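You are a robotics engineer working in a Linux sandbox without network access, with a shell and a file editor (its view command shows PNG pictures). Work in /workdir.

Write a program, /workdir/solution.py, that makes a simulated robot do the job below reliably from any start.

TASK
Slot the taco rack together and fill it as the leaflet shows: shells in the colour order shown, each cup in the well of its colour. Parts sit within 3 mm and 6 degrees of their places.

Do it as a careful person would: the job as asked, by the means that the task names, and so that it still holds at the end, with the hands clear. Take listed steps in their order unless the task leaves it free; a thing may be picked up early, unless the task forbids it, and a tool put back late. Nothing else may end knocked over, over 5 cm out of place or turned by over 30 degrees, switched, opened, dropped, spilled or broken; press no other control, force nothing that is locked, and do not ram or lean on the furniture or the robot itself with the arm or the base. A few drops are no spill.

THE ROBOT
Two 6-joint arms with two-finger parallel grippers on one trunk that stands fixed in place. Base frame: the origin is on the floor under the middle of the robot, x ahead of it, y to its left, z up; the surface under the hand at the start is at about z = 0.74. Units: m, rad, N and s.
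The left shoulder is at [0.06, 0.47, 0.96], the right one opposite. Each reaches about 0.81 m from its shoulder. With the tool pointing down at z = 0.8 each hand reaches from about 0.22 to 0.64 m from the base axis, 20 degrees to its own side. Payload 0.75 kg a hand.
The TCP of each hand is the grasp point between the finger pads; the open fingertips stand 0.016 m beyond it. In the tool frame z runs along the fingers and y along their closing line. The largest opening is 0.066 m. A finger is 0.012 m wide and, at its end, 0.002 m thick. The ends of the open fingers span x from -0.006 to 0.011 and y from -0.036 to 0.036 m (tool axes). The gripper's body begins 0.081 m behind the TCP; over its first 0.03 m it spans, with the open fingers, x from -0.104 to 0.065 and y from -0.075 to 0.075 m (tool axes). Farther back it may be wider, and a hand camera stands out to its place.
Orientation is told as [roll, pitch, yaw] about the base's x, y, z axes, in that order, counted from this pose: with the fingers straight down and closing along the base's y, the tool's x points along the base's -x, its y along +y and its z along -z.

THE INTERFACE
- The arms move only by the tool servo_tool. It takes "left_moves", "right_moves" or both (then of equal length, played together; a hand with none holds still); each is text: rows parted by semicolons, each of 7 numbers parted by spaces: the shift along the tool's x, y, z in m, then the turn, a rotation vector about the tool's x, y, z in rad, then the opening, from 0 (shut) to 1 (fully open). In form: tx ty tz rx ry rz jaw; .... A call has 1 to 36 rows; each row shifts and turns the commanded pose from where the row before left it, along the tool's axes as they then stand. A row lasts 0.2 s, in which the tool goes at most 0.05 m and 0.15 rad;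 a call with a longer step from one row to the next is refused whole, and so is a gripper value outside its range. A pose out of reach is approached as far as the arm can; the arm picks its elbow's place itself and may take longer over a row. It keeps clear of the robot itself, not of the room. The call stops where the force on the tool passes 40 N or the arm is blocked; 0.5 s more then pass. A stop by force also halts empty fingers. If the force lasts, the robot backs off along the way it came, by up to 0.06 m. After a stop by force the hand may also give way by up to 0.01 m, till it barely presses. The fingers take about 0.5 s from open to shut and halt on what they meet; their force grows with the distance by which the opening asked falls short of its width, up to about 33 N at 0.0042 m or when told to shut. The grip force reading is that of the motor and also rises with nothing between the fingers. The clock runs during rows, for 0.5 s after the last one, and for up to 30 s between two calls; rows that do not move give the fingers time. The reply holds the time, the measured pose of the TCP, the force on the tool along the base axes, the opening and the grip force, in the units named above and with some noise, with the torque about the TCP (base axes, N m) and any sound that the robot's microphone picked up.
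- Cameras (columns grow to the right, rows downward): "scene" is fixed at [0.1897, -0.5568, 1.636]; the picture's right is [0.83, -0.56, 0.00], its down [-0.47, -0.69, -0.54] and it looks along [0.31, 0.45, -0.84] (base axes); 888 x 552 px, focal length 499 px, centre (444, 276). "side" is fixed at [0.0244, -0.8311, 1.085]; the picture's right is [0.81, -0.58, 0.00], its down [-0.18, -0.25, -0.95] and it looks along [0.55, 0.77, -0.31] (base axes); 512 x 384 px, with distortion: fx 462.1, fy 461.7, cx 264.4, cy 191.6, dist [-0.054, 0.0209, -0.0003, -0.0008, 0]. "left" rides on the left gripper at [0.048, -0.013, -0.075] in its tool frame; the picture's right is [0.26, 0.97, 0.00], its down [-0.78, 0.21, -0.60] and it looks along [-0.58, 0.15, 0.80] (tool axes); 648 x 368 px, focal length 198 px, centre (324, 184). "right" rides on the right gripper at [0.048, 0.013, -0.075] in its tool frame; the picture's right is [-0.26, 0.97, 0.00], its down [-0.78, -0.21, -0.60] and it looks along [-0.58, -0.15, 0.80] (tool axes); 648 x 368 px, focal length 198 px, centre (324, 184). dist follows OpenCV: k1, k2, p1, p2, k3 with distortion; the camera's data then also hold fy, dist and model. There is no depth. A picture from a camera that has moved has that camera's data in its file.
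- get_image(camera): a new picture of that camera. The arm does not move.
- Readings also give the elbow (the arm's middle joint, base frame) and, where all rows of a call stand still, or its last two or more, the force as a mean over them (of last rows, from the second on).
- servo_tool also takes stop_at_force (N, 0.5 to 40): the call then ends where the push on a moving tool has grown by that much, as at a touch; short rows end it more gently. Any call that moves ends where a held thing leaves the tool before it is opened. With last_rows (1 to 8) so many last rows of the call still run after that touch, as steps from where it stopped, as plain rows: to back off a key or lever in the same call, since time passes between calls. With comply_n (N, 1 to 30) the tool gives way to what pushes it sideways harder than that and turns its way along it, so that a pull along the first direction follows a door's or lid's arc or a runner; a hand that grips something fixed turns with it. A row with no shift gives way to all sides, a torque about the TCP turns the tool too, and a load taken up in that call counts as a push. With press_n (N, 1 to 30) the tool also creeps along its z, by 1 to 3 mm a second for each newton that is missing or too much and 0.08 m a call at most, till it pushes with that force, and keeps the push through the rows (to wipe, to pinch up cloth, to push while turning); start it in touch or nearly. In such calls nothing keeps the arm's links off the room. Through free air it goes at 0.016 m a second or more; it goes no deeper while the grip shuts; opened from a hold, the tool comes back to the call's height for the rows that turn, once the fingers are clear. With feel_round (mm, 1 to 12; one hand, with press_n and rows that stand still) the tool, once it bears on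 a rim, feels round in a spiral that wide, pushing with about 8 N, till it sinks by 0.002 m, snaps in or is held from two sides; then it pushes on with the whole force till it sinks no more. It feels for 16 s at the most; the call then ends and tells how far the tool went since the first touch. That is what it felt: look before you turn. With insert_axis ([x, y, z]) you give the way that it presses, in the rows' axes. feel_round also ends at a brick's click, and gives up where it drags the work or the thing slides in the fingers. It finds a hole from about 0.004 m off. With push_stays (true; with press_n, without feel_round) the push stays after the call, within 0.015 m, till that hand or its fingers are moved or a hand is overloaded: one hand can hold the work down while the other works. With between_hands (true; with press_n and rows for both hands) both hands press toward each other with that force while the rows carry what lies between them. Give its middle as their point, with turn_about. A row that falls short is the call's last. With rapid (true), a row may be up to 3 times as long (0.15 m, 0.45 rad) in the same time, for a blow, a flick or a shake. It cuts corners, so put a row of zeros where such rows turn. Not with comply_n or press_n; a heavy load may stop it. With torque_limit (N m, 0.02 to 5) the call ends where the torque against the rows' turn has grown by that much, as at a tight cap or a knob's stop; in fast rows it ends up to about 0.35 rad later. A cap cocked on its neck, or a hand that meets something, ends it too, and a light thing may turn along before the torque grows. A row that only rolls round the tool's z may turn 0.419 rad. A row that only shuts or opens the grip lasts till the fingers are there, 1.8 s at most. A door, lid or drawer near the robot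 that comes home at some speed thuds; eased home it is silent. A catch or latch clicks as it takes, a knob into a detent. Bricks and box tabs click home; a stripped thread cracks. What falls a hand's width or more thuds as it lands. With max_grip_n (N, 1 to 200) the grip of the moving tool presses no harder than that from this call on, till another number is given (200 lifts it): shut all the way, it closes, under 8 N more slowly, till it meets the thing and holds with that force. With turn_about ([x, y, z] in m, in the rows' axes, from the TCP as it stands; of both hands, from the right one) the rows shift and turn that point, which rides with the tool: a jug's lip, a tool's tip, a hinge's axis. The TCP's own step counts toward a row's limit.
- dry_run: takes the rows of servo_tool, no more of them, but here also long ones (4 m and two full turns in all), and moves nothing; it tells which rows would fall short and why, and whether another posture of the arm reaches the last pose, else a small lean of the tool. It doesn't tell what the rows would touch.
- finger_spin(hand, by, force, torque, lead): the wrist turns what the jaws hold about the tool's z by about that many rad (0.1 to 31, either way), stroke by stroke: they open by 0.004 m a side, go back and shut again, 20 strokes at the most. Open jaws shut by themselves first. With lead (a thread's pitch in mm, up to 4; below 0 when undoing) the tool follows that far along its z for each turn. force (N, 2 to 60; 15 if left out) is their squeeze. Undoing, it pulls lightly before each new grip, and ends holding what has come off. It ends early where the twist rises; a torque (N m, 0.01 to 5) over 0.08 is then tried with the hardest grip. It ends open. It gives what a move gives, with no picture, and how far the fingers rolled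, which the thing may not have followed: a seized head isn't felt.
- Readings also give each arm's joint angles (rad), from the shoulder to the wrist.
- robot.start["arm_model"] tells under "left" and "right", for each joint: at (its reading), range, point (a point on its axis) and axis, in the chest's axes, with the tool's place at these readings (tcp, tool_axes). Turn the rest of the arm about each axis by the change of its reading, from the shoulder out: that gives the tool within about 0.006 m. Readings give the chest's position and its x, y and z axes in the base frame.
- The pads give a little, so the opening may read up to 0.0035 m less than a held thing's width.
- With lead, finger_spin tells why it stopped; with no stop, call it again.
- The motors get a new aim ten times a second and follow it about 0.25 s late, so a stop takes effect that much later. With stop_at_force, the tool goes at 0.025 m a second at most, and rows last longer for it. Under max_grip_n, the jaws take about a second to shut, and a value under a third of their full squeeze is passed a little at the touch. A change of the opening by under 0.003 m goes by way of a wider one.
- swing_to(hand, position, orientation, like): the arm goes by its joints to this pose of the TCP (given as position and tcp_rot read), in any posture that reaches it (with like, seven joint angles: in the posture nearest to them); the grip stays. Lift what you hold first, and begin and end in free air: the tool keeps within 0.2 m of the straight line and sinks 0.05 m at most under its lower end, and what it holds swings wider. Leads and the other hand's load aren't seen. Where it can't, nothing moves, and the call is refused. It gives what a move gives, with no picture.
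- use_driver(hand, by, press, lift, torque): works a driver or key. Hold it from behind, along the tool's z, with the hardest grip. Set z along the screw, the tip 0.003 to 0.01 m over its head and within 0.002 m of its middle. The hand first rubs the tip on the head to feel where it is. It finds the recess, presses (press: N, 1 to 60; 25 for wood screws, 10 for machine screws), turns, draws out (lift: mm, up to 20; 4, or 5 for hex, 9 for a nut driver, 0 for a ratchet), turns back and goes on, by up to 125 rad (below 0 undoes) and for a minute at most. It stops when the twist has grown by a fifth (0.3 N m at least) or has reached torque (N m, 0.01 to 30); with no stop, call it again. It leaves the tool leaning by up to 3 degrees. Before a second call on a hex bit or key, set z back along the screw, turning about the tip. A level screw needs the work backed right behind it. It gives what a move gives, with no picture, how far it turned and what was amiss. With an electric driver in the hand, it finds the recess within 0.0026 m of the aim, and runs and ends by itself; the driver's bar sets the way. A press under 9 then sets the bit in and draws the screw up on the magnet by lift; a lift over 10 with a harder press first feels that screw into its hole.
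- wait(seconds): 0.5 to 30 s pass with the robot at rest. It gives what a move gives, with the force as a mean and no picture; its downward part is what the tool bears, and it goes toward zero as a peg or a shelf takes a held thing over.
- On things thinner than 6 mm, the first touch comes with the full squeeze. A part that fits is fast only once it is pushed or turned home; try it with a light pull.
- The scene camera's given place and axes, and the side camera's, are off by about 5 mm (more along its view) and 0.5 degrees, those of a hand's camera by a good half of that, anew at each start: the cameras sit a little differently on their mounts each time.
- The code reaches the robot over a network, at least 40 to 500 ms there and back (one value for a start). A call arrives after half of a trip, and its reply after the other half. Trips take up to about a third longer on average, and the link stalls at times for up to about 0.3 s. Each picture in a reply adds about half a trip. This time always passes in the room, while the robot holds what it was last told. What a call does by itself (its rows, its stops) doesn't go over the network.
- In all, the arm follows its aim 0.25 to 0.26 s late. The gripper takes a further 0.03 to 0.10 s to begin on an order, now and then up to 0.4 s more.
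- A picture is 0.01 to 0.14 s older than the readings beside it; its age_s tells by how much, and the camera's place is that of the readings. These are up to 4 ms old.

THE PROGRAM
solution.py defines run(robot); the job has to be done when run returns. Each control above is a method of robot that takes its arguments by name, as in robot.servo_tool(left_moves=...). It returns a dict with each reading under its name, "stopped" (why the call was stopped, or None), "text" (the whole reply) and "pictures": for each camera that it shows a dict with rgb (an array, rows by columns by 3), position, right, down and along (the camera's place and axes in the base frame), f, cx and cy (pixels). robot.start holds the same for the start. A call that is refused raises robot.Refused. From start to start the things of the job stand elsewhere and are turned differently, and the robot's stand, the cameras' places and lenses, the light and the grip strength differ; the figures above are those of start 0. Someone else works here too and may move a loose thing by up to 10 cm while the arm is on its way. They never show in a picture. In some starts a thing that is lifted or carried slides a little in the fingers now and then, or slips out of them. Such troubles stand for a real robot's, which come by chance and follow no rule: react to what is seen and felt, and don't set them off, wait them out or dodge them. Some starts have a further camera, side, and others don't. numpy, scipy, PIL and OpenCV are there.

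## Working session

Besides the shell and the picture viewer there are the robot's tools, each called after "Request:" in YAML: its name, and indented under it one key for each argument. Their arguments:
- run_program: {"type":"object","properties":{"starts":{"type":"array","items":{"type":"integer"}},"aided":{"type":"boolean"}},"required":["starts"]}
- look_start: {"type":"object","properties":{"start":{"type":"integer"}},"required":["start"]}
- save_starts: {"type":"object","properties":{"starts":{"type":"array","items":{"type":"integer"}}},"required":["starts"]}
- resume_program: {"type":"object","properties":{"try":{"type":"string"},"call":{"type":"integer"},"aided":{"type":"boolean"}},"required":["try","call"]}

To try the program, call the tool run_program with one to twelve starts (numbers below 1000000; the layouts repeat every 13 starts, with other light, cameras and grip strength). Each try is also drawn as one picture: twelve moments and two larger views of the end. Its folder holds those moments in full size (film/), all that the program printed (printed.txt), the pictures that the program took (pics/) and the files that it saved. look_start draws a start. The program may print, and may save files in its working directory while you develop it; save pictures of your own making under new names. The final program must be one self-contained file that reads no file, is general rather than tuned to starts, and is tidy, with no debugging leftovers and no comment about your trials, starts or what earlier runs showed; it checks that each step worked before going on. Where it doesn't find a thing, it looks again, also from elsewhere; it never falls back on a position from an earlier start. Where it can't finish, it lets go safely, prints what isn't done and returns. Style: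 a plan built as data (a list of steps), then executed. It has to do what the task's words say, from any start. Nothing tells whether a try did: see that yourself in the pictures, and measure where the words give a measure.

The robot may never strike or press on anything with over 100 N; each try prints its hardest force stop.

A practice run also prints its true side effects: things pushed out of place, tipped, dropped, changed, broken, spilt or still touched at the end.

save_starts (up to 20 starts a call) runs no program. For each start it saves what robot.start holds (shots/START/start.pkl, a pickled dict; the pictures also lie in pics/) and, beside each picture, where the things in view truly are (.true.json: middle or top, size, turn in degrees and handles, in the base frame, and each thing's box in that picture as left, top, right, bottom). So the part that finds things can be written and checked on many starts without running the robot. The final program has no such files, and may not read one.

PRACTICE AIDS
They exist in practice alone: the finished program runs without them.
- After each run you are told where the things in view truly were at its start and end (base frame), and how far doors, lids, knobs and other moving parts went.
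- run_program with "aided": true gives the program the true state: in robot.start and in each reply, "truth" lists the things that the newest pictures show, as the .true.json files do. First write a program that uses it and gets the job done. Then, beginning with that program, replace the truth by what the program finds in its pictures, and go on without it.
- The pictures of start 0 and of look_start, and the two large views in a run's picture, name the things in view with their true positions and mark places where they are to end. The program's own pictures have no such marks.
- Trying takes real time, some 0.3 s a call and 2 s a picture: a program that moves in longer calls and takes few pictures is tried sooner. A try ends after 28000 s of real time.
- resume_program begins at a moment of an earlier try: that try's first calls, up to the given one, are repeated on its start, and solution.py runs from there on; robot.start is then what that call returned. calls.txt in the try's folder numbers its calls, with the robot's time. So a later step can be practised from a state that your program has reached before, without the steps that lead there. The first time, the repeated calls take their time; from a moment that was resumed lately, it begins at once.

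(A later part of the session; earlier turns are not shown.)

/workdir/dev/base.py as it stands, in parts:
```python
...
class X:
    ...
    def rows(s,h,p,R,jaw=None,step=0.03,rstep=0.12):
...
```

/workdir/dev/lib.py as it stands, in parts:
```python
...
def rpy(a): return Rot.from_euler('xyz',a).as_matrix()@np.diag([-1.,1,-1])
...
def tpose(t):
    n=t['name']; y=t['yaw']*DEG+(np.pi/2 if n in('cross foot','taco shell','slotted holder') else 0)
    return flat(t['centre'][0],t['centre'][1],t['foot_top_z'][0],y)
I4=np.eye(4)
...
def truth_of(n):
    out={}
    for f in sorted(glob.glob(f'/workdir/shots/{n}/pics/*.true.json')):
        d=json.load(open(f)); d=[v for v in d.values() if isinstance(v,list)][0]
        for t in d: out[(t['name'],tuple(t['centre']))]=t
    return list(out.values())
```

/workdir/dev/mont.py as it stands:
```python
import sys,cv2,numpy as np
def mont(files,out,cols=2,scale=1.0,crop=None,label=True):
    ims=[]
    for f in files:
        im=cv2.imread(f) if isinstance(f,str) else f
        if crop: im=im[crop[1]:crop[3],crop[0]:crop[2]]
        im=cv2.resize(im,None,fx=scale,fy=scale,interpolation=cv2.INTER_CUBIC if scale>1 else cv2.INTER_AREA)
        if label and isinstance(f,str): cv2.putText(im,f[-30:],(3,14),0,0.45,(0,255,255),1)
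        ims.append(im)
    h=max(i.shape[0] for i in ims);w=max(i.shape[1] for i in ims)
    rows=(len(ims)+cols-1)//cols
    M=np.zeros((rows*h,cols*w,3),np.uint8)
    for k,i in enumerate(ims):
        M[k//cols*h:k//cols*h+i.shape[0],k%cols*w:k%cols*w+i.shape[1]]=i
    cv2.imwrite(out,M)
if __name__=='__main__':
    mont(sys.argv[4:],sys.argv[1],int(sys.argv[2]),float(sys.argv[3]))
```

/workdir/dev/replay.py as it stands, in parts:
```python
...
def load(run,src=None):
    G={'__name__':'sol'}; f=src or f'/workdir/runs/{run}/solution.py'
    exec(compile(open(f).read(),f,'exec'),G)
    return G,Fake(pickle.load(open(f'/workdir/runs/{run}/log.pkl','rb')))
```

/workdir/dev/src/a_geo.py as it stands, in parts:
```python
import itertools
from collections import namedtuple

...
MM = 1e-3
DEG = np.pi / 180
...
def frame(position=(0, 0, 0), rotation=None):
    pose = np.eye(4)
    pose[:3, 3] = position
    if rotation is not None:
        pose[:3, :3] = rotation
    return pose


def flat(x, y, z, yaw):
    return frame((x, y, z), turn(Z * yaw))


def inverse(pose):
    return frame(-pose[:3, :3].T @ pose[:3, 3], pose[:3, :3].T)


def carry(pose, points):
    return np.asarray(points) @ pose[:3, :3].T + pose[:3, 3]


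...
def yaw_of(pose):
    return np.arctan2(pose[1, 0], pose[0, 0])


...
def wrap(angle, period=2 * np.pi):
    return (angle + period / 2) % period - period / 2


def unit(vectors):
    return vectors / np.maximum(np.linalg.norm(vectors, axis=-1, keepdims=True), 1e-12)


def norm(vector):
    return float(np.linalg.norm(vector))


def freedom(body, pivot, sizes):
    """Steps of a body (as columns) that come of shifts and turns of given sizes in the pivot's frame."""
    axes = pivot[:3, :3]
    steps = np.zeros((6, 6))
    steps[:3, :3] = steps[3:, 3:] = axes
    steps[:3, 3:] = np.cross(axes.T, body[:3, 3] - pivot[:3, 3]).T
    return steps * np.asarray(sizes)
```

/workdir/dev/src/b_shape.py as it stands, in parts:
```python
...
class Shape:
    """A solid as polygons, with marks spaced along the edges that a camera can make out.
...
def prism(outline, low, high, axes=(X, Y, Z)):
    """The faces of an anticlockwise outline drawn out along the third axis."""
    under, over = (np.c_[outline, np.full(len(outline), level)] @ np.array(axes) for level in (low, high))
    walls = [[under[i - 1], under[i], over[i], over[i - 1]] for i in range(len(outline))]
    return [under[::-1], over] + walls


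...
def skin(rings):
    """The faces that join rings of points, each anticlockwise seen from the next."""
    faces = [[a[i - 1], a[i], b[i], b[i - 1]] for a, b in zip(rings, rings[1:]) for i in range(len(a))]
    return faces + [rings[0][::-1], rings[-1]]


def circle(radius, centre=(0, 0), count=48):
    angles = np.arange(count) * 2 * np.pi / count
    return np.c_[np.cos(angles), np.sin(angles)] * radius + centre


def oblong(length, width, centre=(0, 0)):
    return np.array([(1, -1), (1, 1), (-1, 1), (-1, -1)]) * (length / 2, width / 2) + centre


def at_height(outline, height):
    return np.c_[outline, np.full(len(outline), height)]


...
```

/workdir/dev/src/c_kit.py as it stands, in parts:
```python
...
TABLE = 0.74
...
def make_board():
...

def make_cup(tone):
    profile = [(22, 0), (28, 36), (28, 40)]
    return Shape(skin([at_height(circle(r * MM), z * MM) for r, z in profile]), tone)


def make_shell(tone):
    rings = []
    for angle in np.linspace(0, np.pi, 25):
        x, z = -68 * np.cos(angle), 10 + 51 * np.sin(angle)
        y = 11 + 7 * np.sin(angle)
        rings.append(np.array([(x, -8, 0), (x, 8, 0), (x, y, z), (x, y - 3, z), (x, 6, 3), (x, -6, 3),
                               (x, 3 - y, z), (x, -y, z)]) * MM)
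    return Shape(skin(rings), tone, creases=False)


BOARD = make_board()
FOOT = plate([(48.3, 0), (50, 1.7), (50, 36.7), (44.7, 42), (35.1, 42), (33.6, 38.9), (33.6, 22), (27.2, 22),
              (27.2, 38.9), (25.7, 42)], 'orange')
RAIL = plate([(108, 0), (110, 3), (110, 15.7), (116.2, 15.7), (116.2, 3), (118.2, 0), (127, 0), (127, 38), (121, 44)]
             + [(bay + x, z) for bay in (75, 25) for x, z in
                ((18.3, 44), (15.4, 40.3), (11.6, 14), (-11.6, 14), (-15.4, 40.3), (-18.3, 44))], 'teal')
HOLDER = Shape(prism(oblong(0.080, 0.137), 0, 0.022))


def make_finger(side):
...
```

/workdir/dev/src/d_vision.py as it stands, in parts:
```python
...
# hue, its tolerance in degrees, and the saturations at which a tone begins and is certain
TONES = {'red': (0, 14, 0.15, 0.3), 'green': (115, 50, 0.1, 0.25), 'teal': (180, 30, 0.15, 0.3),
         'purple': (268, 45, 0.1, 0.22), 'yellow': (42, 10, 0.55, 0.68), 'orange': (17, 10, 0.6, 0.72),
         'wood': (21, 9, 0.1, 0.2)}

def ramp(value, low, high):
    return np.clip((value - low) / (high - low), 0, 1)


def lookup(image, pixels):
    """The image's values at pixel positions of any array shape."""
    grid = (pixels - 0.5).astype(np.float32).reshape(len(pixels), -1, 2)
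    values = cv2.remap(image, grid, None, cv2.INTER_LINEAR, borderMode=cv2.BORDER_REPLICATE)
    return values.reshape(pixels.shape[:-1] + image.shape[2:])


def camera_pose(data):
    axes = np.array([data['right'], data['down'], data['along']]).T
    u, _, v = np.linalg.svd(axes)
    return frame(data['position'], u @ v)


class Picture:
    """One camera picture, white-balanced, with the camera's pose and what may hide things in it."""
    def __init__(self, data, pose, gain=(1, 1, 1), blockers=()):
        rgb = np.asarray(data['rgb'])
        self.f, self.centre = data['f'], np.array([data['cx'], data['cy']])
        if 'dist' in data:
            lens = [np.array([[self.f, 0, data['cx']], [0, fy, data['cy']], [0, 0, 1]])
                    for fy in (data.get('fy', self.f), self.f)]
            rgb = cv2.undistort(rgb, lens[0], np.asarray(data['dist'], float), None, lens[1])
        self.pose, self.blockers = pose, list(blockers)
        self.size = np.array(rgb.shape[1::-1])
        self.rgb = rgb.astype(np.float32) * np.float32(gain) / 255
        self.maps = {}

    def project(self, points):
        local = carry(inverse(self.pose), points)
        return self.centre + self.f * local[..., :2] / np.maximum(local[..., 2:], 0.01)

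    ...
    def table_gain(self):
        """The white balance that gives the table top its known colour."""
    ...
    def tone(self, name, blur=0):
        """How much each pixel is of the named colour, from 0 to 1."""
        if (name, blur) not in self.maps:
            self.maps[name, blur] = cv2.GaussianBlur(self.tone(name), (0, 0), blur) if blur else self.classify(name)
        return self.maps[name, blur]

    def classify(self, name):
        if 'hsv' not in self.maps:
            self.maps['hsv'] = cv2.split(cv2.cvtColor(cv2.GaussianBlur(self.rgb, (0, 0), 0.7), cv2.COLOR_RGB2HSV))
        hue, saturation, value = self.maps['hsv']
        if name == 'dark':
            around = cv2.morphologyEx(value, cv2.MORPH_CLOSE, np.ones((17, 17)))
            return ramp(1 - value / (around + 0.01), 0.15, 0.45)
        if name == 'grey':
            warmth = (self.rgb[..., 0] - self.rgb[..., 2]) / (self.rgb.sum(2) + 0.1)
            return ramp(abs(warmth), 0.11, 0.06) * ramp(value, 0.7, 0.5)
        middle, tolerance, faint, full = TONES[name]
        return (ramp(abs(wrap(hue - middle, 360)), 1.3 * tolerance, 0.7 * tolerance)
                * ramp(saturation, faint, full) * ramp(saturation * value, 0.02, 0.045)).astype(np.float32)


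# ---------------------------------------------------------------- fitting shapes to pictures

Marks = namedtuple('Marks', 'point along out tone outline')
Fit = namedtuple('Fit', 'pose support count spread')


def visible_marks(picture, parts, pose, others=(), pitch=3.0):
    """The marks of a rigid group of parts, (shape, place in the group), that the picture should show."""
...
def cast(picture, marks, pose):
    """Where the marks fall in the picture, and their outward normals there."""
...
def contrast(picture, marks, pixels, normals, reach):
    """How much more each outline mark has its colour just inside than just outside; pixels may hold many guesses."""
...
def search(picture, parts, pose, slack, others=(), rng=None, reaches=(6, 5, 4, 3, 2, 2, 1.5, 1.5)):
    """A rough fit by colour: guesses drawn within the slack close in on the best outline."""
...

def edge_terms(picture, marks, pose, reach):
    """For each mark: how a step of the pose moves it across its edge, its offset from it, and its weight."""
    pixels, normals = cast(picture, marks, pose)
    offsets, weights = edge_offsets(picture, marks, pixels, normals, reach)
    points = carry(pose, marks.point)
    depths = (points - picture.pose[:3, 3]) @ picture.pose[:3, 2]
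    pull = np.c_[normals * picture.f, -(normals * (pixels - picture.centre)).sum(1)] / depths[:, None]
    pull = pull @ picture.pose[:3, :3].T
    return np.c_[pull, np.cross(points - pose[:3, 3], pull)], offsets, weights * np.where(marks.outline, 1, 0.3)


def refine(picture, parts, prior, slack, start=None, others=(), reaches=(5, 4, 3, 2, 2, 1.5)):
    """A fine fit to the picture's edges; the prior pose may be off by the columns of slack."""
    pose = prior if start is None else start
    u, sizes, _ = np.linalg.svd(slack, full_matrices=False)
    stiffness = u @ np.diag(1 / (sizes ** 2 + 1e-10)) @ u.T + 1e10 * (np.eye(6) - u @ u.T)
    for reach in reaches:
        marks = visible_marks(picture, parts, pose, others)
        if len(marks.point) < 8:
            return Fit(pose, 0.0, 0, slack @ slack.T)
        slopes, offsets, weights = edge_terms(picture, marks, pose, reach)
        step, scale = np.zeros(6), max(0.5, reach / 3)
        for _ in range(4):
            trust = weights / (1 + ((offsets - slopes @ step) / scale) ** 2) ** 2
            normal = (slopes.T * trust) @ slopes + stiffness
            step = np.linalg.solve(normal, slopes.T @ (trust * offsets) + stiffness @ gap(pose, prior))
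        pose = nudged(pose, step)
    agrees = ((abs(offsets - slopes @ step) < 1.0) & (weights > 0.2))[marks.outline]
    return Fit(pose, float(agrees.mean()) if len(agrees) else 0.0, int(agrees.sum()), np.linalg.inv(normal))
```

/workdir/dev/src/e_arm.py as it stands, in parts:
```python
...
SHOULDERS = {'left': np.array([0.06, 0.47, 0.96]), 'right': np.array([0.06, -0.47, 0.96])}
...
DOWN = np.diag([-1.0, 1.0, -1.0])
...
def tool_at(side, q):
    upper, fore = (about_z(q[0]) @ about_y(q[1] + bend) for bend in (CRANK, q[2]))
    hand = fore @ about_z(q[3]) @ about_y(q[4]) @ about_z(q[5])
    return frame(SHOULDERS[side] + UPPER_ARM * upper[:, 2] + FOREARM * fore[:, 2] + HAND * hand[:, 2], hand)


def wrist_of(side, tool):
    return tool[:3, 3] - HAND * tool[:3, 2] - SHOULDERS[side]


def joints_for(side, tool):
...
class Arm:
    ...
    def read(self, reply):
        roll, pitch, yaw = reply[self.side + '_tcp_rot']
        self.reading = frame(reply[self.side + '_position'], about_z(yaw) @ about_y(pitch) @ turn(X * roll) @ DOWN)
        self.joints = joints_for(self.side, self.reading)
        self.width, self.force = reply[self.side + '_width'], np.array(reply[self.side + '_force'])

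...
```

View /workdir/dev/v/a.png

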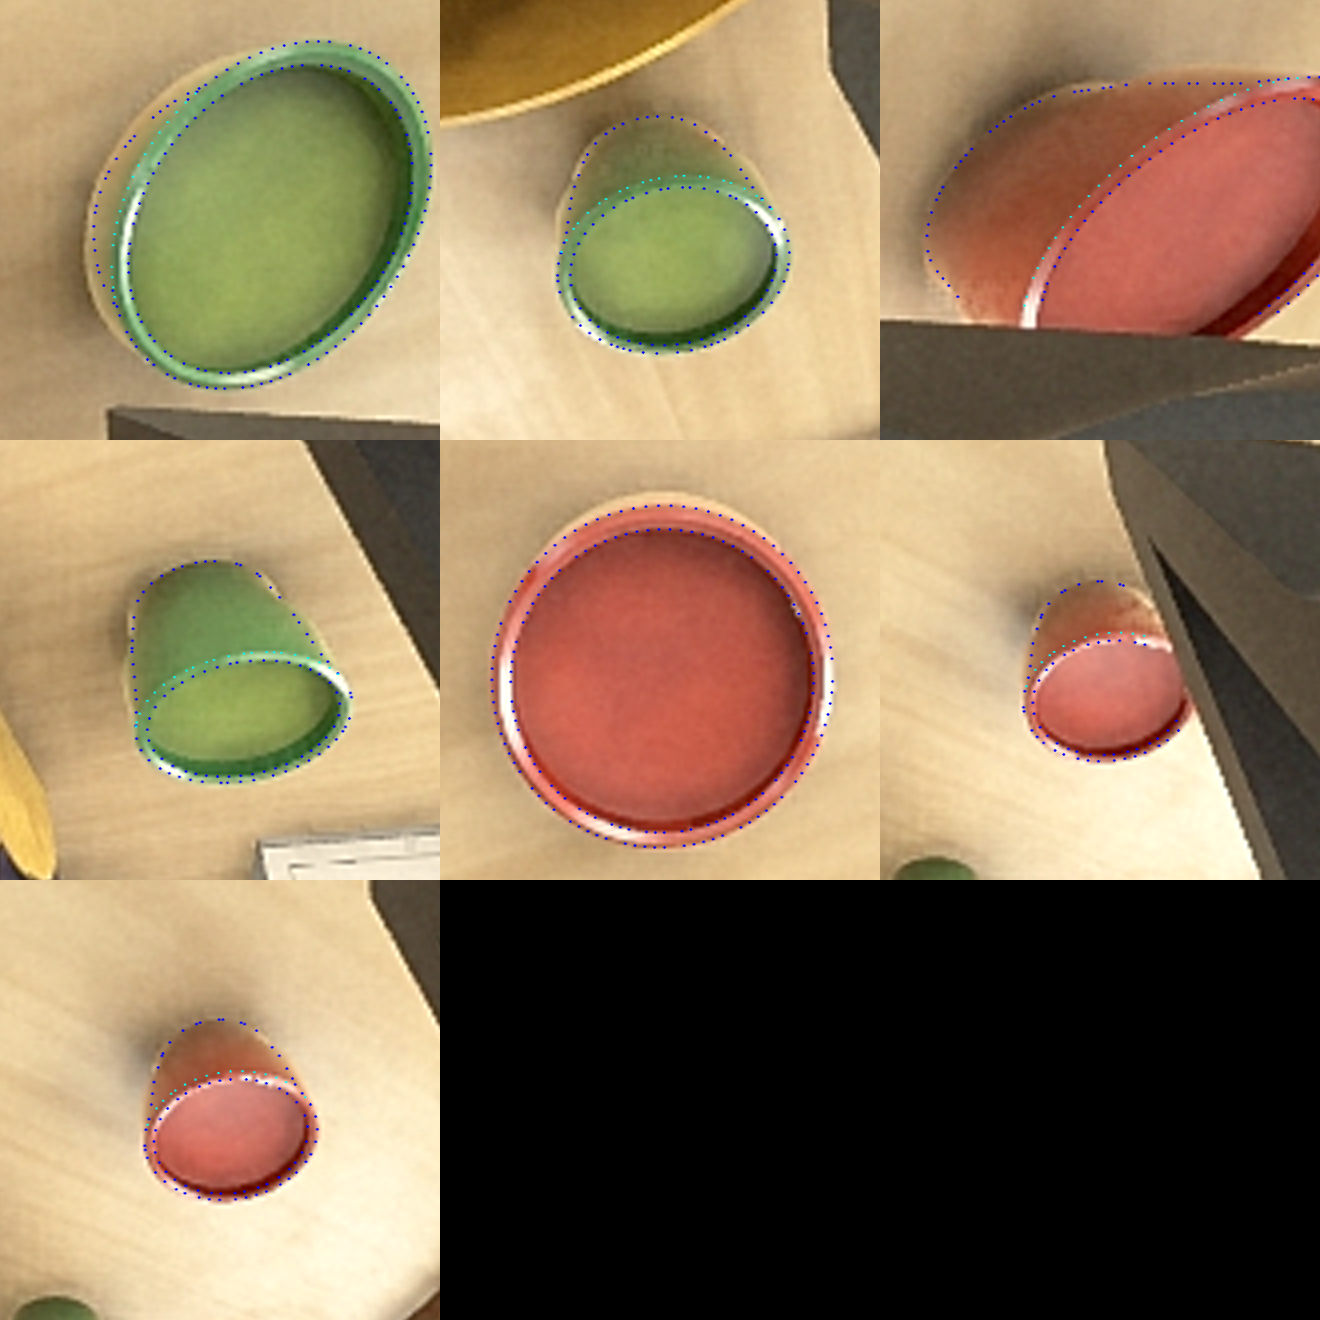

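```bash
cd /workdir; python - <<'E'
p='dev/src/c_kit.py'; s=open(p).read()
a=s.index('def make_cup'); b=s.index('BOARD = make_board()')
s=s[:a]+'''def make_cup(tone):
    profile = [(20.8, 0), (24, 11), (26.6, 27), (28, 40), (25, 40), (24.6, 35)]
    return Shape(skin([at_height(circle(r * MM, count=36), z * MM) for r, z in profile]), tone)


def make_shell(tone):
    rings, wall = [], 2.2
    for angle in np.linspace(0, np.pi, 25):
        x, z = -68 * np.cos(angle), 2.5 + 58.5 * abs(np.sin(angle)) ** 1.07
        y = 9.8 + 0.13 * z
        half = [(9.8, 0), (y, z), (y - wall, z), (10.1 - wall, wall)]
        rings.append(np.array([(x, y, z) for y, z in half] + [(x, -y, z) for y, z in half[::-1]]) * MM)
    return Shape(skin(rings), tone, creases=False)


'''+s[b:]
open(p,'w').write(s)
E
cat >> dev/lib.py <<'E'
def scene_of(n,cam='scene'):
    d=pickle.load(open(f'/workdir/shots/{n}/start.pkl','rb'))['pictures'][cam]
    return Picture(d,camera_pose(d),Picture(d,camera_pose(d)).table_gain())
def ortho(pic,img,z=.77,k=600):
    xs,ys=np.meshgrid(np.arange(.9,.1,-1/k),np.arange(.6,-.8,-1/k),indexing='ij')
    px=pic.project(np.dstack([xs,ys,xs*0+z]))
    return cv2.remap(img,(px-.5).astype(np.float32),None,cv2.INTER_LINEAR)
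E
python - <<'E'
exec(open('/workdir/dev/lib.py').read())
ims=[]
for n in (0,3,4,8,15,22,24,31):
    pic=scene_of(n); im=(np.clip(pic.rgb[...,::-1],0,1)*255).astype(np.uint8)
    lab=np.zeros_like(pic.rgb)
    for t,c in dict(red=(0,0,255),green=(0,255,0),teal=(255,255,0),purple=(255,0,160),yellow=(0,255,255),orange=(0,130,255),wood=(70,70,70)).items(): lab+=pic.tone(t)[...,None]*np.float32(c)
    ims+=[ortho(pic,im,k=330),ortho(pic,np.clip(lab,0,255).astype(np.uint8),k=330)]
mont(ims,'dev/v/a.png',4,1)
E
```

```text
(no output)
```

View /workdir/dev/v/a.png

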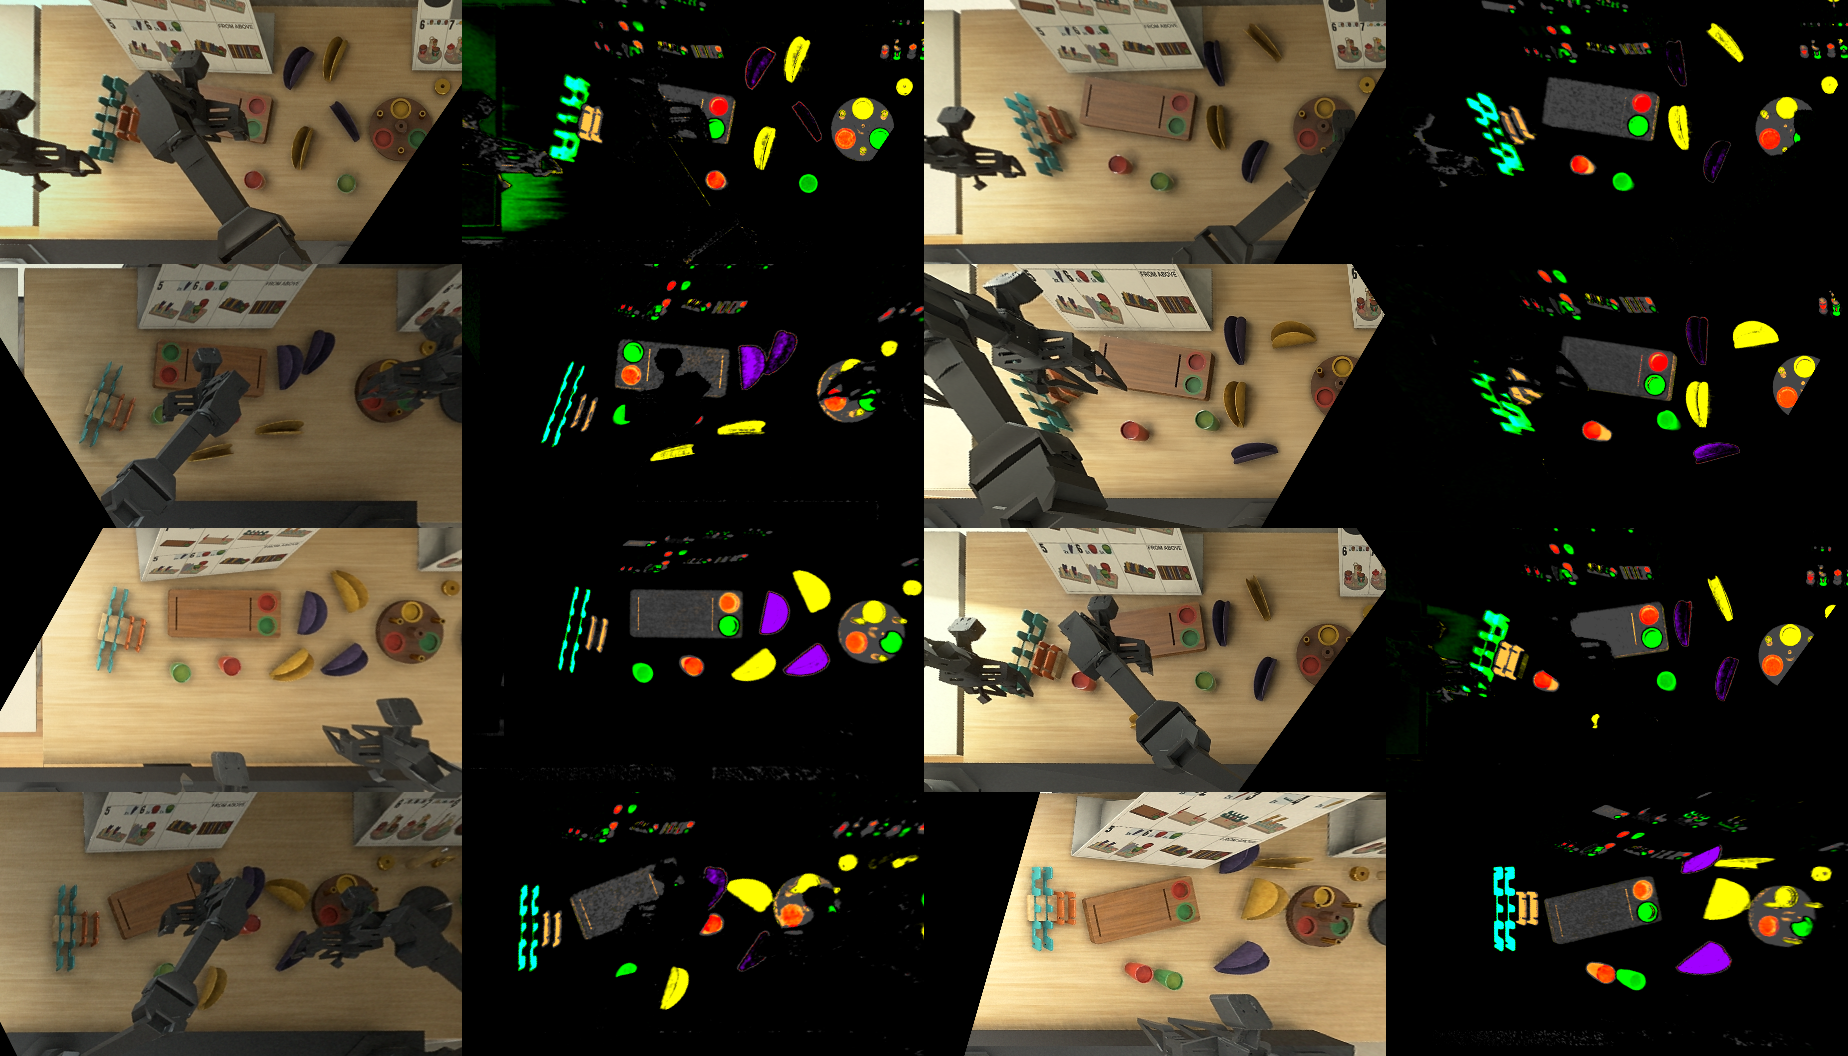

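```bash
cd /workdir; python - <<'E'
exec(open('/workdir/dev/lib.py').read())
sh=make_shell('purple')
for n in range(0,33,2):
    pic=scene_of(n); rgb=cv2.GaussianBlur(pic.rgb,(0,0),.7)*255; out=[]
    for t in truth_of(n):
        if t['name']!='taco shell': continue
        p=tpose(t); pts=carry(p,[(x,y,z) for x in np.linspace(-.04,.04,9) for y in(-.005,0,.005) for z in(.02,.03,.04)])
        c=lookup(rgb,pic.project(pts)); m=np.median(c,0)
        if m[0]<1.4*m[2]: out.append(m.round().astype(int))
    el=pickle.load(open(f'shots/{n}/start.pkl','rb')); pts=np.array([np.array(el[s+'_position'])+(0,0,z) for s in SHOULDERS for z in np.linspace(.1,.2,10)])
    print(n,*out,'arm',np.median(lookup(rgb,pic.project(pts)),0).round(),'table',np.median(lookup(rgb,pic.project(np.array([(.25,y,.74) for y in np.linspace(-.3,.3,20)]))),0).round())
E
```

```text
0 [17 12 15] [21 16 19] arm [38. 34. 28.] table [168. 139.  94.]
2 [33 25 32] [35 30 38] arm [72. 70. 60.] table [169. 140.  95.]
4 [16 12 19] [26 22 31] arm [33. 32. 30.] table [110.  89.  60.]
6 [39 32 40] [27 20 25] arm [38. 38. 33.] table [108.  89.  59.]
8 [41 32 37] [56 46 51] arm [60. 57. 51.] table [178. 146.  98.]
10 [13 11 15] [41 32 34] arm [57. 57. 51.] table [173. 144.  97.]
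12 [44 33 38] [51 38 43] arm [48. 46. 37.] table [197. 164. 112.]
14 [26 22 28] [15 11 15] arm [46. 44. 40.] table [109.  90.  58.]
16 [38 31 34] [41 39 42] arm [29. 26. 22.] table [162. 134.  93.]
18 [19 14 17] [40 30 33] arm [41. 38. 30.] table [197. 166. 119.]
20 [63 52 65] [66 55 69] arm [77. 76. 72.] table [197. 161. 108.]
22 [15 11 16] [60 58 51] [13 11 16] arm [59. 56. 48.] table [179. 147.  99.]
24 [33 29 33] [34 29 32] arm [35. 34. 32.] table [106.  88.  61.]
26 [19 15 22] [47 39 51] arm [48. 49. 47.] table [128. 106.  74.]
28 [37 32 44] [50 47 43] arm [75. 75. 72.] table [170. 141.  95.]
30 [32 26 35] [42 34 46] arm [38. 37. 35.] table [146. 122.  84.]
32 [48 39 47] [32 25 29] arm [31. 31. 25.] table [145. 120.  79.]
```

```bash
cd /workdir; python - <<'E'
exec(open('/workdir/dev/lib.py').read())
L={}
for n in range(33):
    for t in truth_of(n): L.setdefault(n%13,{})[(t['name'],round(t['centre'][0],2),round(t['centre'][1],2))]=t
pickle.dump({k:list(v.values()) for k,v in L.items()},open('dev/layouts.pkl','wb'))
for k,v in L.items():
    print(k,len(v),[(t['name'][5:],t['centre'],t['size'],t['yaw'],t['tilt'],t['foot_top_z']) for t in v.values() if 'leaflet' in t['name']],[(t['centre'][:2],t['yaw']) for t in v.values() if 'board' in t['name']])
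print(set(t['name'] for v in L.values() for t in v.values()))
E
```

```text
0 12 [] [([0.577, -0.037], -100.0)]
1 12 [] [([0.622, -0.109], -90.0)]
2 16 [] [([0.634, -0.09], -91.0)]
3 16 [] [([0.593, -0.04], -99.0)]
4 13 [] [([0.594, -0.055], 85.0)]
5 16 [('rack leaflet', [0.79, -0.089, 0.873], [0.42, 0.193, 0.265], -95.0, 0, [0.74, 1.005])] [([0.543, -0.087], -77.0)]
6 12 [] [([0.527, -0.012], -89.0)]
7 13 [('rack leaflet', [0.764, -0.008, 0.873], [0.42, 0.193, 0.265], -100.0, 0, [0.74, 1.005])] [([0.43, 0.017], 6.0)]
8 12 [] [([0.583, -0.089], -98.0)]
9 12 [] [([0.59, -0.06], -82.0)]
10 12 [] [([0.548, -0.047], -92.0)]
11 12 [] [([0.6, 0.082], -70.0)]
12 13 [] [([0.6, -0.078], -86.0)]
{'slotted holder', 'turntable', 'crank', 'crank holder', 'pot lid', 'guacamole cup', 'taco board', 'notched rail', 'carousel foot', 'taco rack leaflet', 'salsa cup', 'roaster upright', 'salsa pot', 'mesh drum', 'cross foot', 'taco shell'}
```

```bash
cd /workdir; python - <<'E'
import pickle
L=pickle.load(open('dev/layouts.pkl','rb'))
for k,v in L.items():
    for t in v:
        if t['name'] in('turntable','crank','crank holder','pot lid','carousel foot','roaster upright','salsa pot','mesh drum'): print(k,t['name'],t['centre'],t['size'],t['foot_top_z'])
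E
python - <<'E'
p='/workdir/dev/src/d_vision.py'; s=open(p).read()
s=s.replace("""TONES = {'red': (0, 14, 0.15, 0.3), 'green': (115, 50, 0.1, 0.25), 'teal': (180, 30, 0.15, 0.3),
         'purple': (268, 45, 0.1, 0.22), 'yellow': (42, 10, 0.55, 0.68), 'orange': (17, 10, 0.6, 0.72),
         'wood': (21, 9, 0.1, 0.2)}""","""TONES = {'red': (0, 14, 0.15, 0.3), 'green': (115, 45, 0.1, 0.25), 'teal': (175, 35, 0.15, 0.3),
         'yellow': (42, 10, 0.55, 0.68), 'orange': (17, 10, 0.55, 0.7), 'wood': (21, 9, 0.1, 0.2),
         'table': (37, 10, 0.1, 0.2)}""")
s=s.replace("""        self.rgb = rgb.astype(np.float32) * np.float32(gain) / 255
""","""        rgb = rgb.astype(np.float32) / 255
        burnt = ramp(rgb.max(2, keepdims=True), 0.88, 0.98)
        self.rgb = rgb * (burnt + (1 - burnt) * np.float32(gain))
""")
a=s.index("    def classify"); b=s.index("# ---------------------------------------------------------------- fitting")
s=s[:a]+'''    def classify(self, name):
        if 'planes' not in self.maps:
            smooth = cv2.GaussianBlur(self.rgb, (0, 0), 0.7)
            self.maps['planes'] = cv2.split(smooth) + cv2.split(cv2.cvtColor(smooth, cv2.COLOR_RGB2HSV))
        red, green, blue, hue, saturation, value = self.maps['planes']
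        if name == 'dark':
            around = cv2.morphologyEx(value, cv2.MORPH_CLOSE, np.ones((17, 17)))
            return ramp(1 - value / (around + 0.01), 0.15, 0.45)
        if name == 'grey':
            return ramp(abs(red - blue) / (red + green + blue + 0.1), 0.11, 0.06) * ramp(value, 0.7, 0.5)
        if name == 'paper':
            return ramp(saturation, 0.32, 0.22) * ramp(value / np.median(value), 0.5, 0.7)
        if name == 'purple':
            return (ramp((blue - green) / (green + 0.03), -0.04, 0.05) * ramp((red - green) / (green + 0.03), 0, 0.1)
                    * ramp(red / (blue + 0.01), 1.5, 1.25))
        middle, tolerance, faint, full = TONES[name]
        return (ramp(abs(wrap(hue - middle, 360)), 1.3 * tolerance, 0.7 * tolerance)
                * ramp(saturation, faint, full) * ramp(saturation * value, 0.02, 0.045)).astype(np.float32)


'''+s[b:]
s=s.replace("Fit = namedtuple('Fit', 'pose support count spread')","Fit = namedtuple('Fit', 'pose support count spread')")
a=s.index("    agrees = ((abs(offsets")
s=s[:a]+'''    pixels, normals = cast(picture, marks, pose)
    agrees = (abs(offsets - slopes @ step) < 1.0) & (weights > 0.2) & coloured(picture, marks, pixels, normals)
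    agrees = agrees[marks.outline]
    return Fit(pose, float(agrees.mean()) if len(agrees) else 0.0, int(agrees.sum()), np.linalg.inv(normal))


def spot(picture, parts, rests, key, region, others=(), most=4):
    """Fits of a group of parts anywhere in a region (an array of x, y), best first.

    It may lie in any of the rests, turned any way about the vertical; the key is a tone and a point that has it.
    """
    tone, point = key
    guesses, bare = [], copy.copy(picture)
    bare.blockers = []
    for rest, period in rests:
        height = carry(rest, point)[2]
        pixels = picture.project(at_height(region, height))
        seeds = region[(lookup(picture.tone(tone, 1.0), pixels) > 0.25) & ((pixels > 0) & (pixels < picture.size)).all(1)]
        cells = np.unique(np.floor(seeds / 0.1), axis=0, return_inverse=True)[1].ravel()
        for cell in set(cells):
            places = at_height(seeds[cells == cell], height)
            middle = places.mean(0)
            reach = float(np.clip(np.round(4 * MM * picture.f / norm(middle - picture.pose[:3, 3])), 2, 7))
            for yaw in np.arange(0, period, 0.012 / max(shape.radius for shape, _ in parts)):
                pose = flat(0, 0, 0, yaw) @ rest
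                pose[:3, 3] += middle - carry(pose, point)
                marks = visible_marks(bare, parts, pose, pitch=2 * reach)
                if marks.outline.sum() >= 8:
                    pixels = picture.project(carry(pose, marks.point) + (places - middle)[:, None])
                    scores = contrast(picture, marks, pixels, cast(picture, marks, pose)[1], reach).sum(1)
                    guesses.append((scores.max() / (marks.outline.sum() + 5), frame(places[scores.argmax()] - middle) @ pose))
    fits, tried = [], []
    for score, pose in sorted(guesses, key=lambda guess: -guess[0]):
        if len(fits) == most or score < 0.05:
            break
        if all(norm(pose[:3, 3] - other[:3, 3]) > 0.03 or abs(pose[:3, 2] @ other[:3, 2]) < 0.9 for other in tried):
            tried.append(pose)
            slack = freedom(pose, frame(pose[:3, 3]), [5 * MM, 5 * MM, 2 * MM, 0.3 * DEG, 0.3 * DEG, 5 * DEG])
            rough = search(picture, parts, pose, slack, others, reaches=(3, 2, 2, 1.5, 1.5))
            fits.append(refine(picture, parts, pose, slack, rough, others, reaches=(2, 2, 1.5)))
    return sorted(fits, key=lambda fit: -fit.support)
'''
s=s.replace('''def edge_terms(''','''def coloured(picture, marks, pixels, normals):
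    """Which marks have their colour close inside them."""
    found = np.ones(len(pixels), bool)
    for name in set(marks.tone) - {'dark'}:
        chosen = marks.tone == name
        inside = pixels[chosen, None] - normals[chosen, None] * np.array([[1], [2.5], [5]])
        found[chosen] = lookup(picture.tone(name), inside).max(1) > 0.15
    return found


def edge_terms(''')
open(p,'w').write(s)
p='/workdir/dev/src/a_geo.py'; s=open(p).read()
s=s.replace("import itertools\n","import copy\nimport itertools\n"); open(p,'w').write(s)
p='/workdir/dev/src/c_kit.py'; s=open(p).read()
s=s.replace("HOLDER = Shape(prism(oblong(0.080, 0.137), 0, 0.022))\n","""HOLDER = Shape(prism(oblong(0.080, 0.137), 0, 0.022))
LEAFLET = Shape(prism([(0, 0), (0.004, 0), (0.138, 0.265), (0.134, 0.265)], -0.21, 0.21, (X, Z, -Y)), 'paper', spacing=4 * MM)
""")
open(p,'w').write(s)
E
cat > dev/t14.py <<'E'
exec(open('/workdir/dev/lib.py').read())
Ls=pickle.load(open('dev/layouts.pkl','rb'))
def grid(x0,x1,y0,y1,s=.006): return np.dstack(np.meshgrid(np.arange(x0,x1,s),np.arange(y0,y1,s))).reshape(-1,2)
R=grid(.17,.86,-.62,.5); up=frame((0,0,TABLE))
G=[(s,frame((0,y,.006))) for s,y in((FOOT,-.0525),(FOOT,-.0175),(RAIL,.0175),(RAIL,.0525))]
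K=[('taco board',[(BOARD,I4)],2*np.pi,('red',(.1285,.035,.015)),1),('slotted holder',G,2*np.pi,('orange',(0,-.0175,.04)),1),
 ('taco shell',[(make_shell('yellow'),I4)],np.pi,('yellow',(0,0,.03)),2),('taco shell',[(make_shell('purple'),I4)],np.pi,('purple',(0,0,.03)),2),
 ('salsa cup',[(make_cup('red'),I4)],.01,('red',(0,0,.035)),1),('guacamole cup',[(make_cup('green'),I4)],.01,('green',(0,0,.035)),1)]
pics=[]
for a in sys.argv[1:]:
    if a.isdigit(): pics.append((int(a),scene_of(int(a))))
    else:
        d=json.load(open(a[:-3]+'json')); d['rgb']=cv2.imread(a)[...,::-1]
        pics.append((int(a.split('start')[1].split('/')[0]),Picture(d,camera_pose(d),Picture(d,camera_pose(d)).table_gain())))
for n,pic in pics:
    t0=time.time(); out=[]
    for name,parts,period,key,cnt in K:
        F=spot(pic,parts,[(up,period)],key,R,[(HOLDER,I4)][:0],cnt+2); o=''
        for f in F:
            e=min([(norm(tpose(t)[:2,3]-f.pose[:2,3]),abs(wrap(yaw_of(tpose(t))-yaw_of(f.pose),period))) for t in Ls[n%13] if t['name']==name])
            o+=' %s%.2f/%d'%('*' if e[0]<.025 and e[1]<.2 else '',f.support,f.count)
        out.append(key[0][0]+':'+o)
    print(n,' | '.join(out),'%.0fs'%(time.time()-t0))
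E
python dev/t14.py 0 3 4 8 15 22 24 31
```

```text
2 crank [0.43, 0.718, 0.795] [0.066, 0.022, 0.071] [0.759, 0.831]
2 crank holder [0.41, 0.745, 0.786] [0.07, 0.09, 0.092] [0.74, 0.832]
2 roaster upright [0.365, 0.857, 0.796] [0.056, 0.09, 0.112] [0.74, 0.852]
2 mesh drum [0.57, 0.807, 0.786] [0.243, 0.106, 0.092] [0.74, 0.832]
3 carousel foot [0.505, -0.86, 0.779] [0.16, 0.16, 0.078] [0.74, 0.818]
3 turntable [0.525, -0.615, 0.759] [0.194, 0.194, 0.038] [0.74, 0.778]
3 salsa pot [0.445, -1.0, 0.766] [0.06, 0.058, 0.052] [0.74, 0.792]
3 pot lid [0.545, -1.0, 0.757] [0.06, 0.06, 0.034] [0.74, 0.773]
4 turntable [0.525, -0.615, 0.759] [0.194, 0.194, 0.038] [0.74, 0.778]
5 turntable [0.525, -0.665, 0.759] [0.194, 0.194, 0.038] [0.74, 0.778]
5 carousel foot [0.505, -0.91, 0.779] [0.16, 0.16, 0.078] [0.74, 0.818]
5 salsa pot [0.445, -1.05, 0.766] [0.06, 0.058, 0.052] [0.74, 0.792]
12 turntable [0.525, -0.615, 0.759] [0.194, 0.194, 0.038] [0.74, 0.778]
0 r: *0.60/150 0.32/71 0.28/71 | o: *0.52/129 0.27/70 0.19/50 | y: *0.91/75 *0.80/59 0.41/34 0.33/18 | p: *0.68/50 *0.66/39 0.43/36 0.37/22 | r: 0.75/39 0.40/16 *0.33/14 | g: *0.79/38 0.50/17 0.31/11 11s
3 r: *0.99/251 0.22/42 0.20/44 | o: *0.60/158 0.33/88 0.30/83 | y: *0.83/65 *0.63/46 0.50/40 0.45/32 | p: *0.83/59 *0.74/66 0.32/23 0.31/16 | r: 0.71/34 *0.33/13 0.27/11 | g: 0.63/26 *0.48/21 0.41/15 9s
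4 r: *0.84/240 *0.45/130 0.20/63 | o: *0.71/247 0.42/144 0.20/71 | y: *0.58/33 0.56/30 *0.46/31 0.34/20 | p: *0.83/54 *0.69/54 0.50/38 0.46/23 | r: 0.70/32 0.34/13 | g: 0.74/34 *0.48/23 0.26/10 8s
8 r: *0.90/255 0.30/35 0.17/28 | o: *0.27/69 0.20/48 0.19/50 | y: *0.93/105 *0.91/88 0.34/40 0.28/31 | p: *0.93/84 *0.86/93 0.39/34 0.17/18 | r: 0.59/34 0.43/20 0.30/15 | g: *0.84/46 0.58/30 0.38/16 13s
15 r: *0.97/260 0.21/41 0.21/40 | o: *0.75/238 0.45/145 0.38/120 | y: *0.99/66 *0.96/68 0.39/28 0.31/17 | p: *0.83/63 *0.74/46 0.41/23 0.31/23 | r: *0.64/25 0.46/19 0.37/13 | g: *0.73/30 0.63/24 12s
22 r: *0.71/207 0.39/52 0.28/38 | o: *0.50/140 0.27/32 0.21/65 | y: *0.82/49 *0.66/39 0.33/35 0.31/16 | p: *0.99/90 *0.75/61 0.39/36 0.38/34 | r: 0.74/43 0.68/32 *0.39/17 | g: 0.70/33 *0.68/34 0.36/15 13s
24 r: 0.22/44 0.19/38 0.17/34 | o: *0.67/194 0.41/118 0.36/102 | y: *0.83/49 *0.73/48 0.54/20 0.35/22 | p: 0.45/28 0.38/21 0.34/20 0.27/18 | r: 0.65/20 *0.51/18 | g: *0.47/18 0.22/9 10s
31 r: *0.96/287 0.23/44 0.23/42 | o: *0.76/391 0.24/116 0.19/82 | y: *0.78/61 *0.54/26 0.30/23 0.29/18 | p: *0.70/48 0.41/26 0.34/25 0.19/15 | r: *0.71/35 0.40/19 0.31/11 | g: *0.60/27 0.25/16 0.22/10 15s
```

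```bash
cd /workdir; python - <<'E'
p='/workdir/dev/src/d_vision.py'; s=open(p).read()
s=s.replace("def spot(",'''def silhouette(picture, bodies):
    mask = np.zeros(picture.size[::-1], np.uint8)
    for shape, pose in bodies:
        corners = carry(pose, shape.triangles)
        ahead = ((corners - picture.pose[:3, 3]) @ picture.pose[:3, 2] > 0.01).all(1)
        for triangle in np.round((picture.project(corners[ahead]) - 0.5) * 4).astype(np.int32):
            cv2.fillConvexPoly(mask, triangle, 1, shift=2)
    return mask


def likeness(picture, parts, pose, others=()):
    """How well the parts' colours fill their silhouettes and end there, from 0 to 1; hidden places don't count."""
    masks = [silhouette(picture, [(shape, pose @ place)]) for shape, place in parts]
    tone = np.max([picture.tone(name) for shape, _ in parts for name in set(shape.tone) - {'dark'}], axis=0)
    whole = np.max(masks, axis=0)
    nearer = [body for body in others if norm(body[1][:3, 3] - picture.pose[:3, 3]) < norm(pose[:3, 3] - picture.pose[:3, 3])]
    shown = silhouette(picture, picture.blockers + nearer) == 0
    rim = max(2, int(0.12 * np.sqrt(whole.sum())))
    around = cv2.dilate(whole, np.ones((2 * rim + 1,) * 2)) > whole
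    inside = tone[shown & (whole > 0)]
    return float(inside.sum() / (len(inside) + tone[shown & around].sum() + 0.15 * whole.sum() + 1))


def spot(''')
open(p,'w').write(s)
E
sed -i "s|f.support,f.count)|f.support,100*likeness(pic,parts,f.pose))|" dev/t14.py; (python dev/t14.py 0 3 4 8 15 22 24 31 & python dev/t14.py $(ls runs/005*/pics/*scene.png runs/007*/pics/004*scene.png | grep -v 000_) > /tmp/o2; wait; cat /tmp/o2)
```

```text
0 r: *0.60/34 0.32/47 0.28/25 | o: *0.52/32 0.27/20 0.19/12 | y: *0.91/72 *0.80/73 0.41/41 0.33/43 | p: *0.68/68 *0.66/66 0.43/49 0.37/37 | r: 0.75/75 0.40/57 *0.33/58 | g: *0.79/56 0.50/41 0.31/43 14s
3 r: *0.99/73 0.22/35 0.20/36 | o: *0.60/35 0.33/21 0.30/20 | y: *0.83/76 *0.63/71 0.50/54 0.45/53 | p: *0.83/64 *0.74/66 0.32/42 0.31/28 | r: 0.71/76 *0.33/47 0.27/56 | g: 0.63/64 *0.48/50 0.41/37 13s
4 r: *0.84/51 *0.45/49 0.20/16 | o: *0.71/41 0.42/27 0.20/17 | y: *0.58/57 0.56/48 *0.46/64 0.34/31 | p: *0.83/67 *0.69/68 0.50/48 0.46/57 | r: 0.70/59 0.34/40 | g: 0.74/61 *0.48/42 0.26/14 12s
8 r: *0.90/64 0.30/64 0.17/61 | o: *0.27/19 0.20/16 0.19/13 | y: *0.93/82 *0.91/76 0.34/34 0.28/32 | p: *0.93/73 *0.86/74 0.39/53 0.17/26 | r: 0.59/73 0.43/44 0.30/43 | g: *0.84/56 0.58/53 0.38/50 14s
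15 r: *0.97/70 0.21/23 0.21/36 | o: *0.75/43 0.45/27 0.38/27 | y: *0.99/79 *0.96/77 0.39/58 0.31/42 | p: *0.83/72 *0.74/71 0.41/25 0.31/44 | r: *0.64/62 0.46/51 0.37/52 | g: *0.73/64 0.63/57 12s
22 r: *0.71/56 0.39/65 0.28/65 | o: *0.50/26 0.27/27 0.21/15 | y: *0.82/72 *0.66/54 0.33/37 0.31/36 | p: *0.99/73 *0.75/70 0.39/43 0.38/41 | r: 0.74/75 0.68/60 *0.39/49 | g: 0.70/63 *0.68/57 0.36/47 11s
24 r: 0.22/17 0.19/13 0.17/11 | o: *0.67/40 0.41/26 0.36/26 | y: *0.83/78 *0.73/68 0.54/37 0.35/58 | p: 0.45/26 0.38/30 0.34/30 0.27/28 | r: 0.65/55 *0.51/47 | g: *0.47/34 0.22/11 9s
31 r: *0.96/65 0.23/22 0.23/35 | o: *0.76/51 0.24/26 0.19/15 | y: *0.78/75 *0.54/57 0.30/42 0.29/24 | p: *0.70/73 0.41/44 0.34/35 0.19/41 | r: *0.71/63 0.40/36 0.31/34 | g: *0.60/68 0.25/11 0.22/35 12s
19 r: *0.92/69 0.52/62 0.35/66 | o: *0.47/33 0.24/21 0.17/13 | y: *0.81/73 *0.66/58 0.49/53 0.41/40 | p: *0.67/71 *0.51/51 *0.36/26 0.16/45 | r: 0.75/78 0.60/57 *0.31/42 | g: 0.74/64 *0.58/54 0.55/44 11s
20 r: *1.00/70 *0.81/70 0.24/37 | o: *0.73/38 0.41/26 0.36/22 | y: *0.96/77 *0.90/78 0.32/32 0.28/36 | p: *0.94/69 *0.57/52 *0.31/47 0.27/34 | r: *0.70/57 0.69/68 0.45/52 | g: *0.93/64 0.67/69 12s
5 r: *0.98/66 0.44/56 0.26/34 | o: *0.72/46 0.45/31 0.18/14 | y: 0.79/75 0.76/76 0.50/51 0.48/47 | p: 0.63/62 0.61/63 *0.51/54 0.18/39 | r: 0.64/58 0.46/48 *0.31/61 | g: *0.81/63 0.52/55 0.26/12 15s
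7 r: *0.90/62 *0.81/62 0.20/36 | o: *0.66/45 0.40/32 0.32/25 | y: *0.95/78 *0.94/79 *0.90/80 0.42/37 | p: *0.98/73 *0.64/68 0.33/57 0.30/33 | r: *0.88/64 0.58/50 0.44/39 | g: *0.95/74 0.57/52 0.15/11 15s
20 r: *0.99/70 *0.79/70 0.19/37 | o: *0.72/38 0.41/26 0.35/21 | y: *0.95/77 *0.86/78 0.31/36 0.30/32 | p: *0.92/69 *0.57/52 *0.33/46 0.23/35 | r: 0.69/68 *0.66/57 0.47/53 | g: *0.88/64 0.67/69 15s
7 r: *0.91/62 *0.81/62 0.22/37 | o: *0.69/47 0.40/29 0.32/26 | y: *0.97/79 *0.94/79 *0.90/79 0.43/37 | p: *0.98/73 0.49/68 0.28/57 0.24/32 | r: *0.88/64 0.58/50 0.26/39 | g: *0.93/73 0.52/52 0.23/14 16s
```

```bash
cd /workdir; cat > dev/t15.py <<'E'
exec(open('/workdir/dev/lib.py').read())
D=pickle.load(open('dev/moves.pkl','rb')); rows=[]
for run,V in D.items():
    st=pickle.load(open(f'runs/{run}/log.pkl','rb'))[0][2]
    for side in SHOULDERS:
        r0=frame(st[side+'_position'],rpy(st[side+'_tcp_rot'])); Ee=frame(r0[:3,3]+Z*.007,DOWN)@inverse(r0)
        for v in V:
            if v['side']==side and v['learn']:
                a=joints_for(side,Ee@tool_at(side,v['aims'][-2])); way=np.sign(v['aims'][-2]-v['aims'][-1])*(abs(v['aims'][-2]-v['aims'][-1])>1e-4)
                rows.append((a-v['q'],way*(abs(v['q']-v['q0'])>.012),v['q'],side))
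for j in range(6):
    A=[];b=[]
    for lag,way,q,side in rows:
        if way[j]==0 or q[4]<.7: continue
        T=tool_at(side,q); r=np.hypot(*wrist_of(side,T)[:2]); out=T[:2,2]@unit(wrist_of(side,T)[:2])
        A.append([1,r-.45,out,way[j],way[j]*(r-.45)]); b.append(lag[j]*1e3)
    A=np.array(A); b=np.array(b); x=least_squares(lambda x:A@x-b,np.zeros(5),loss='soft_l1',f_scale=2).x
    print(j,len(b),x,'res',np.std(A@x-b).round(1))
E
python dev/t15.py
```

```text
0 48 [ 0.91 -2.66 -1.45  2.02 13.43] res 4.5
1 81 [-18.09 -43.32  -5.18  14.18  27.34] res 3.4
2 85 [-4.21  9.1   3.99  6.7   3.32] res 5.0
3 75 [-1.22 -6.18 10.69  3.3   7.18] res 3.8
4 84 [  0.93 -18.47  -4.84   2.99  -3.53] res 2.9
5 84 [ -3.12 -17.6    5.13   2.16  10.87] res 7.0
```

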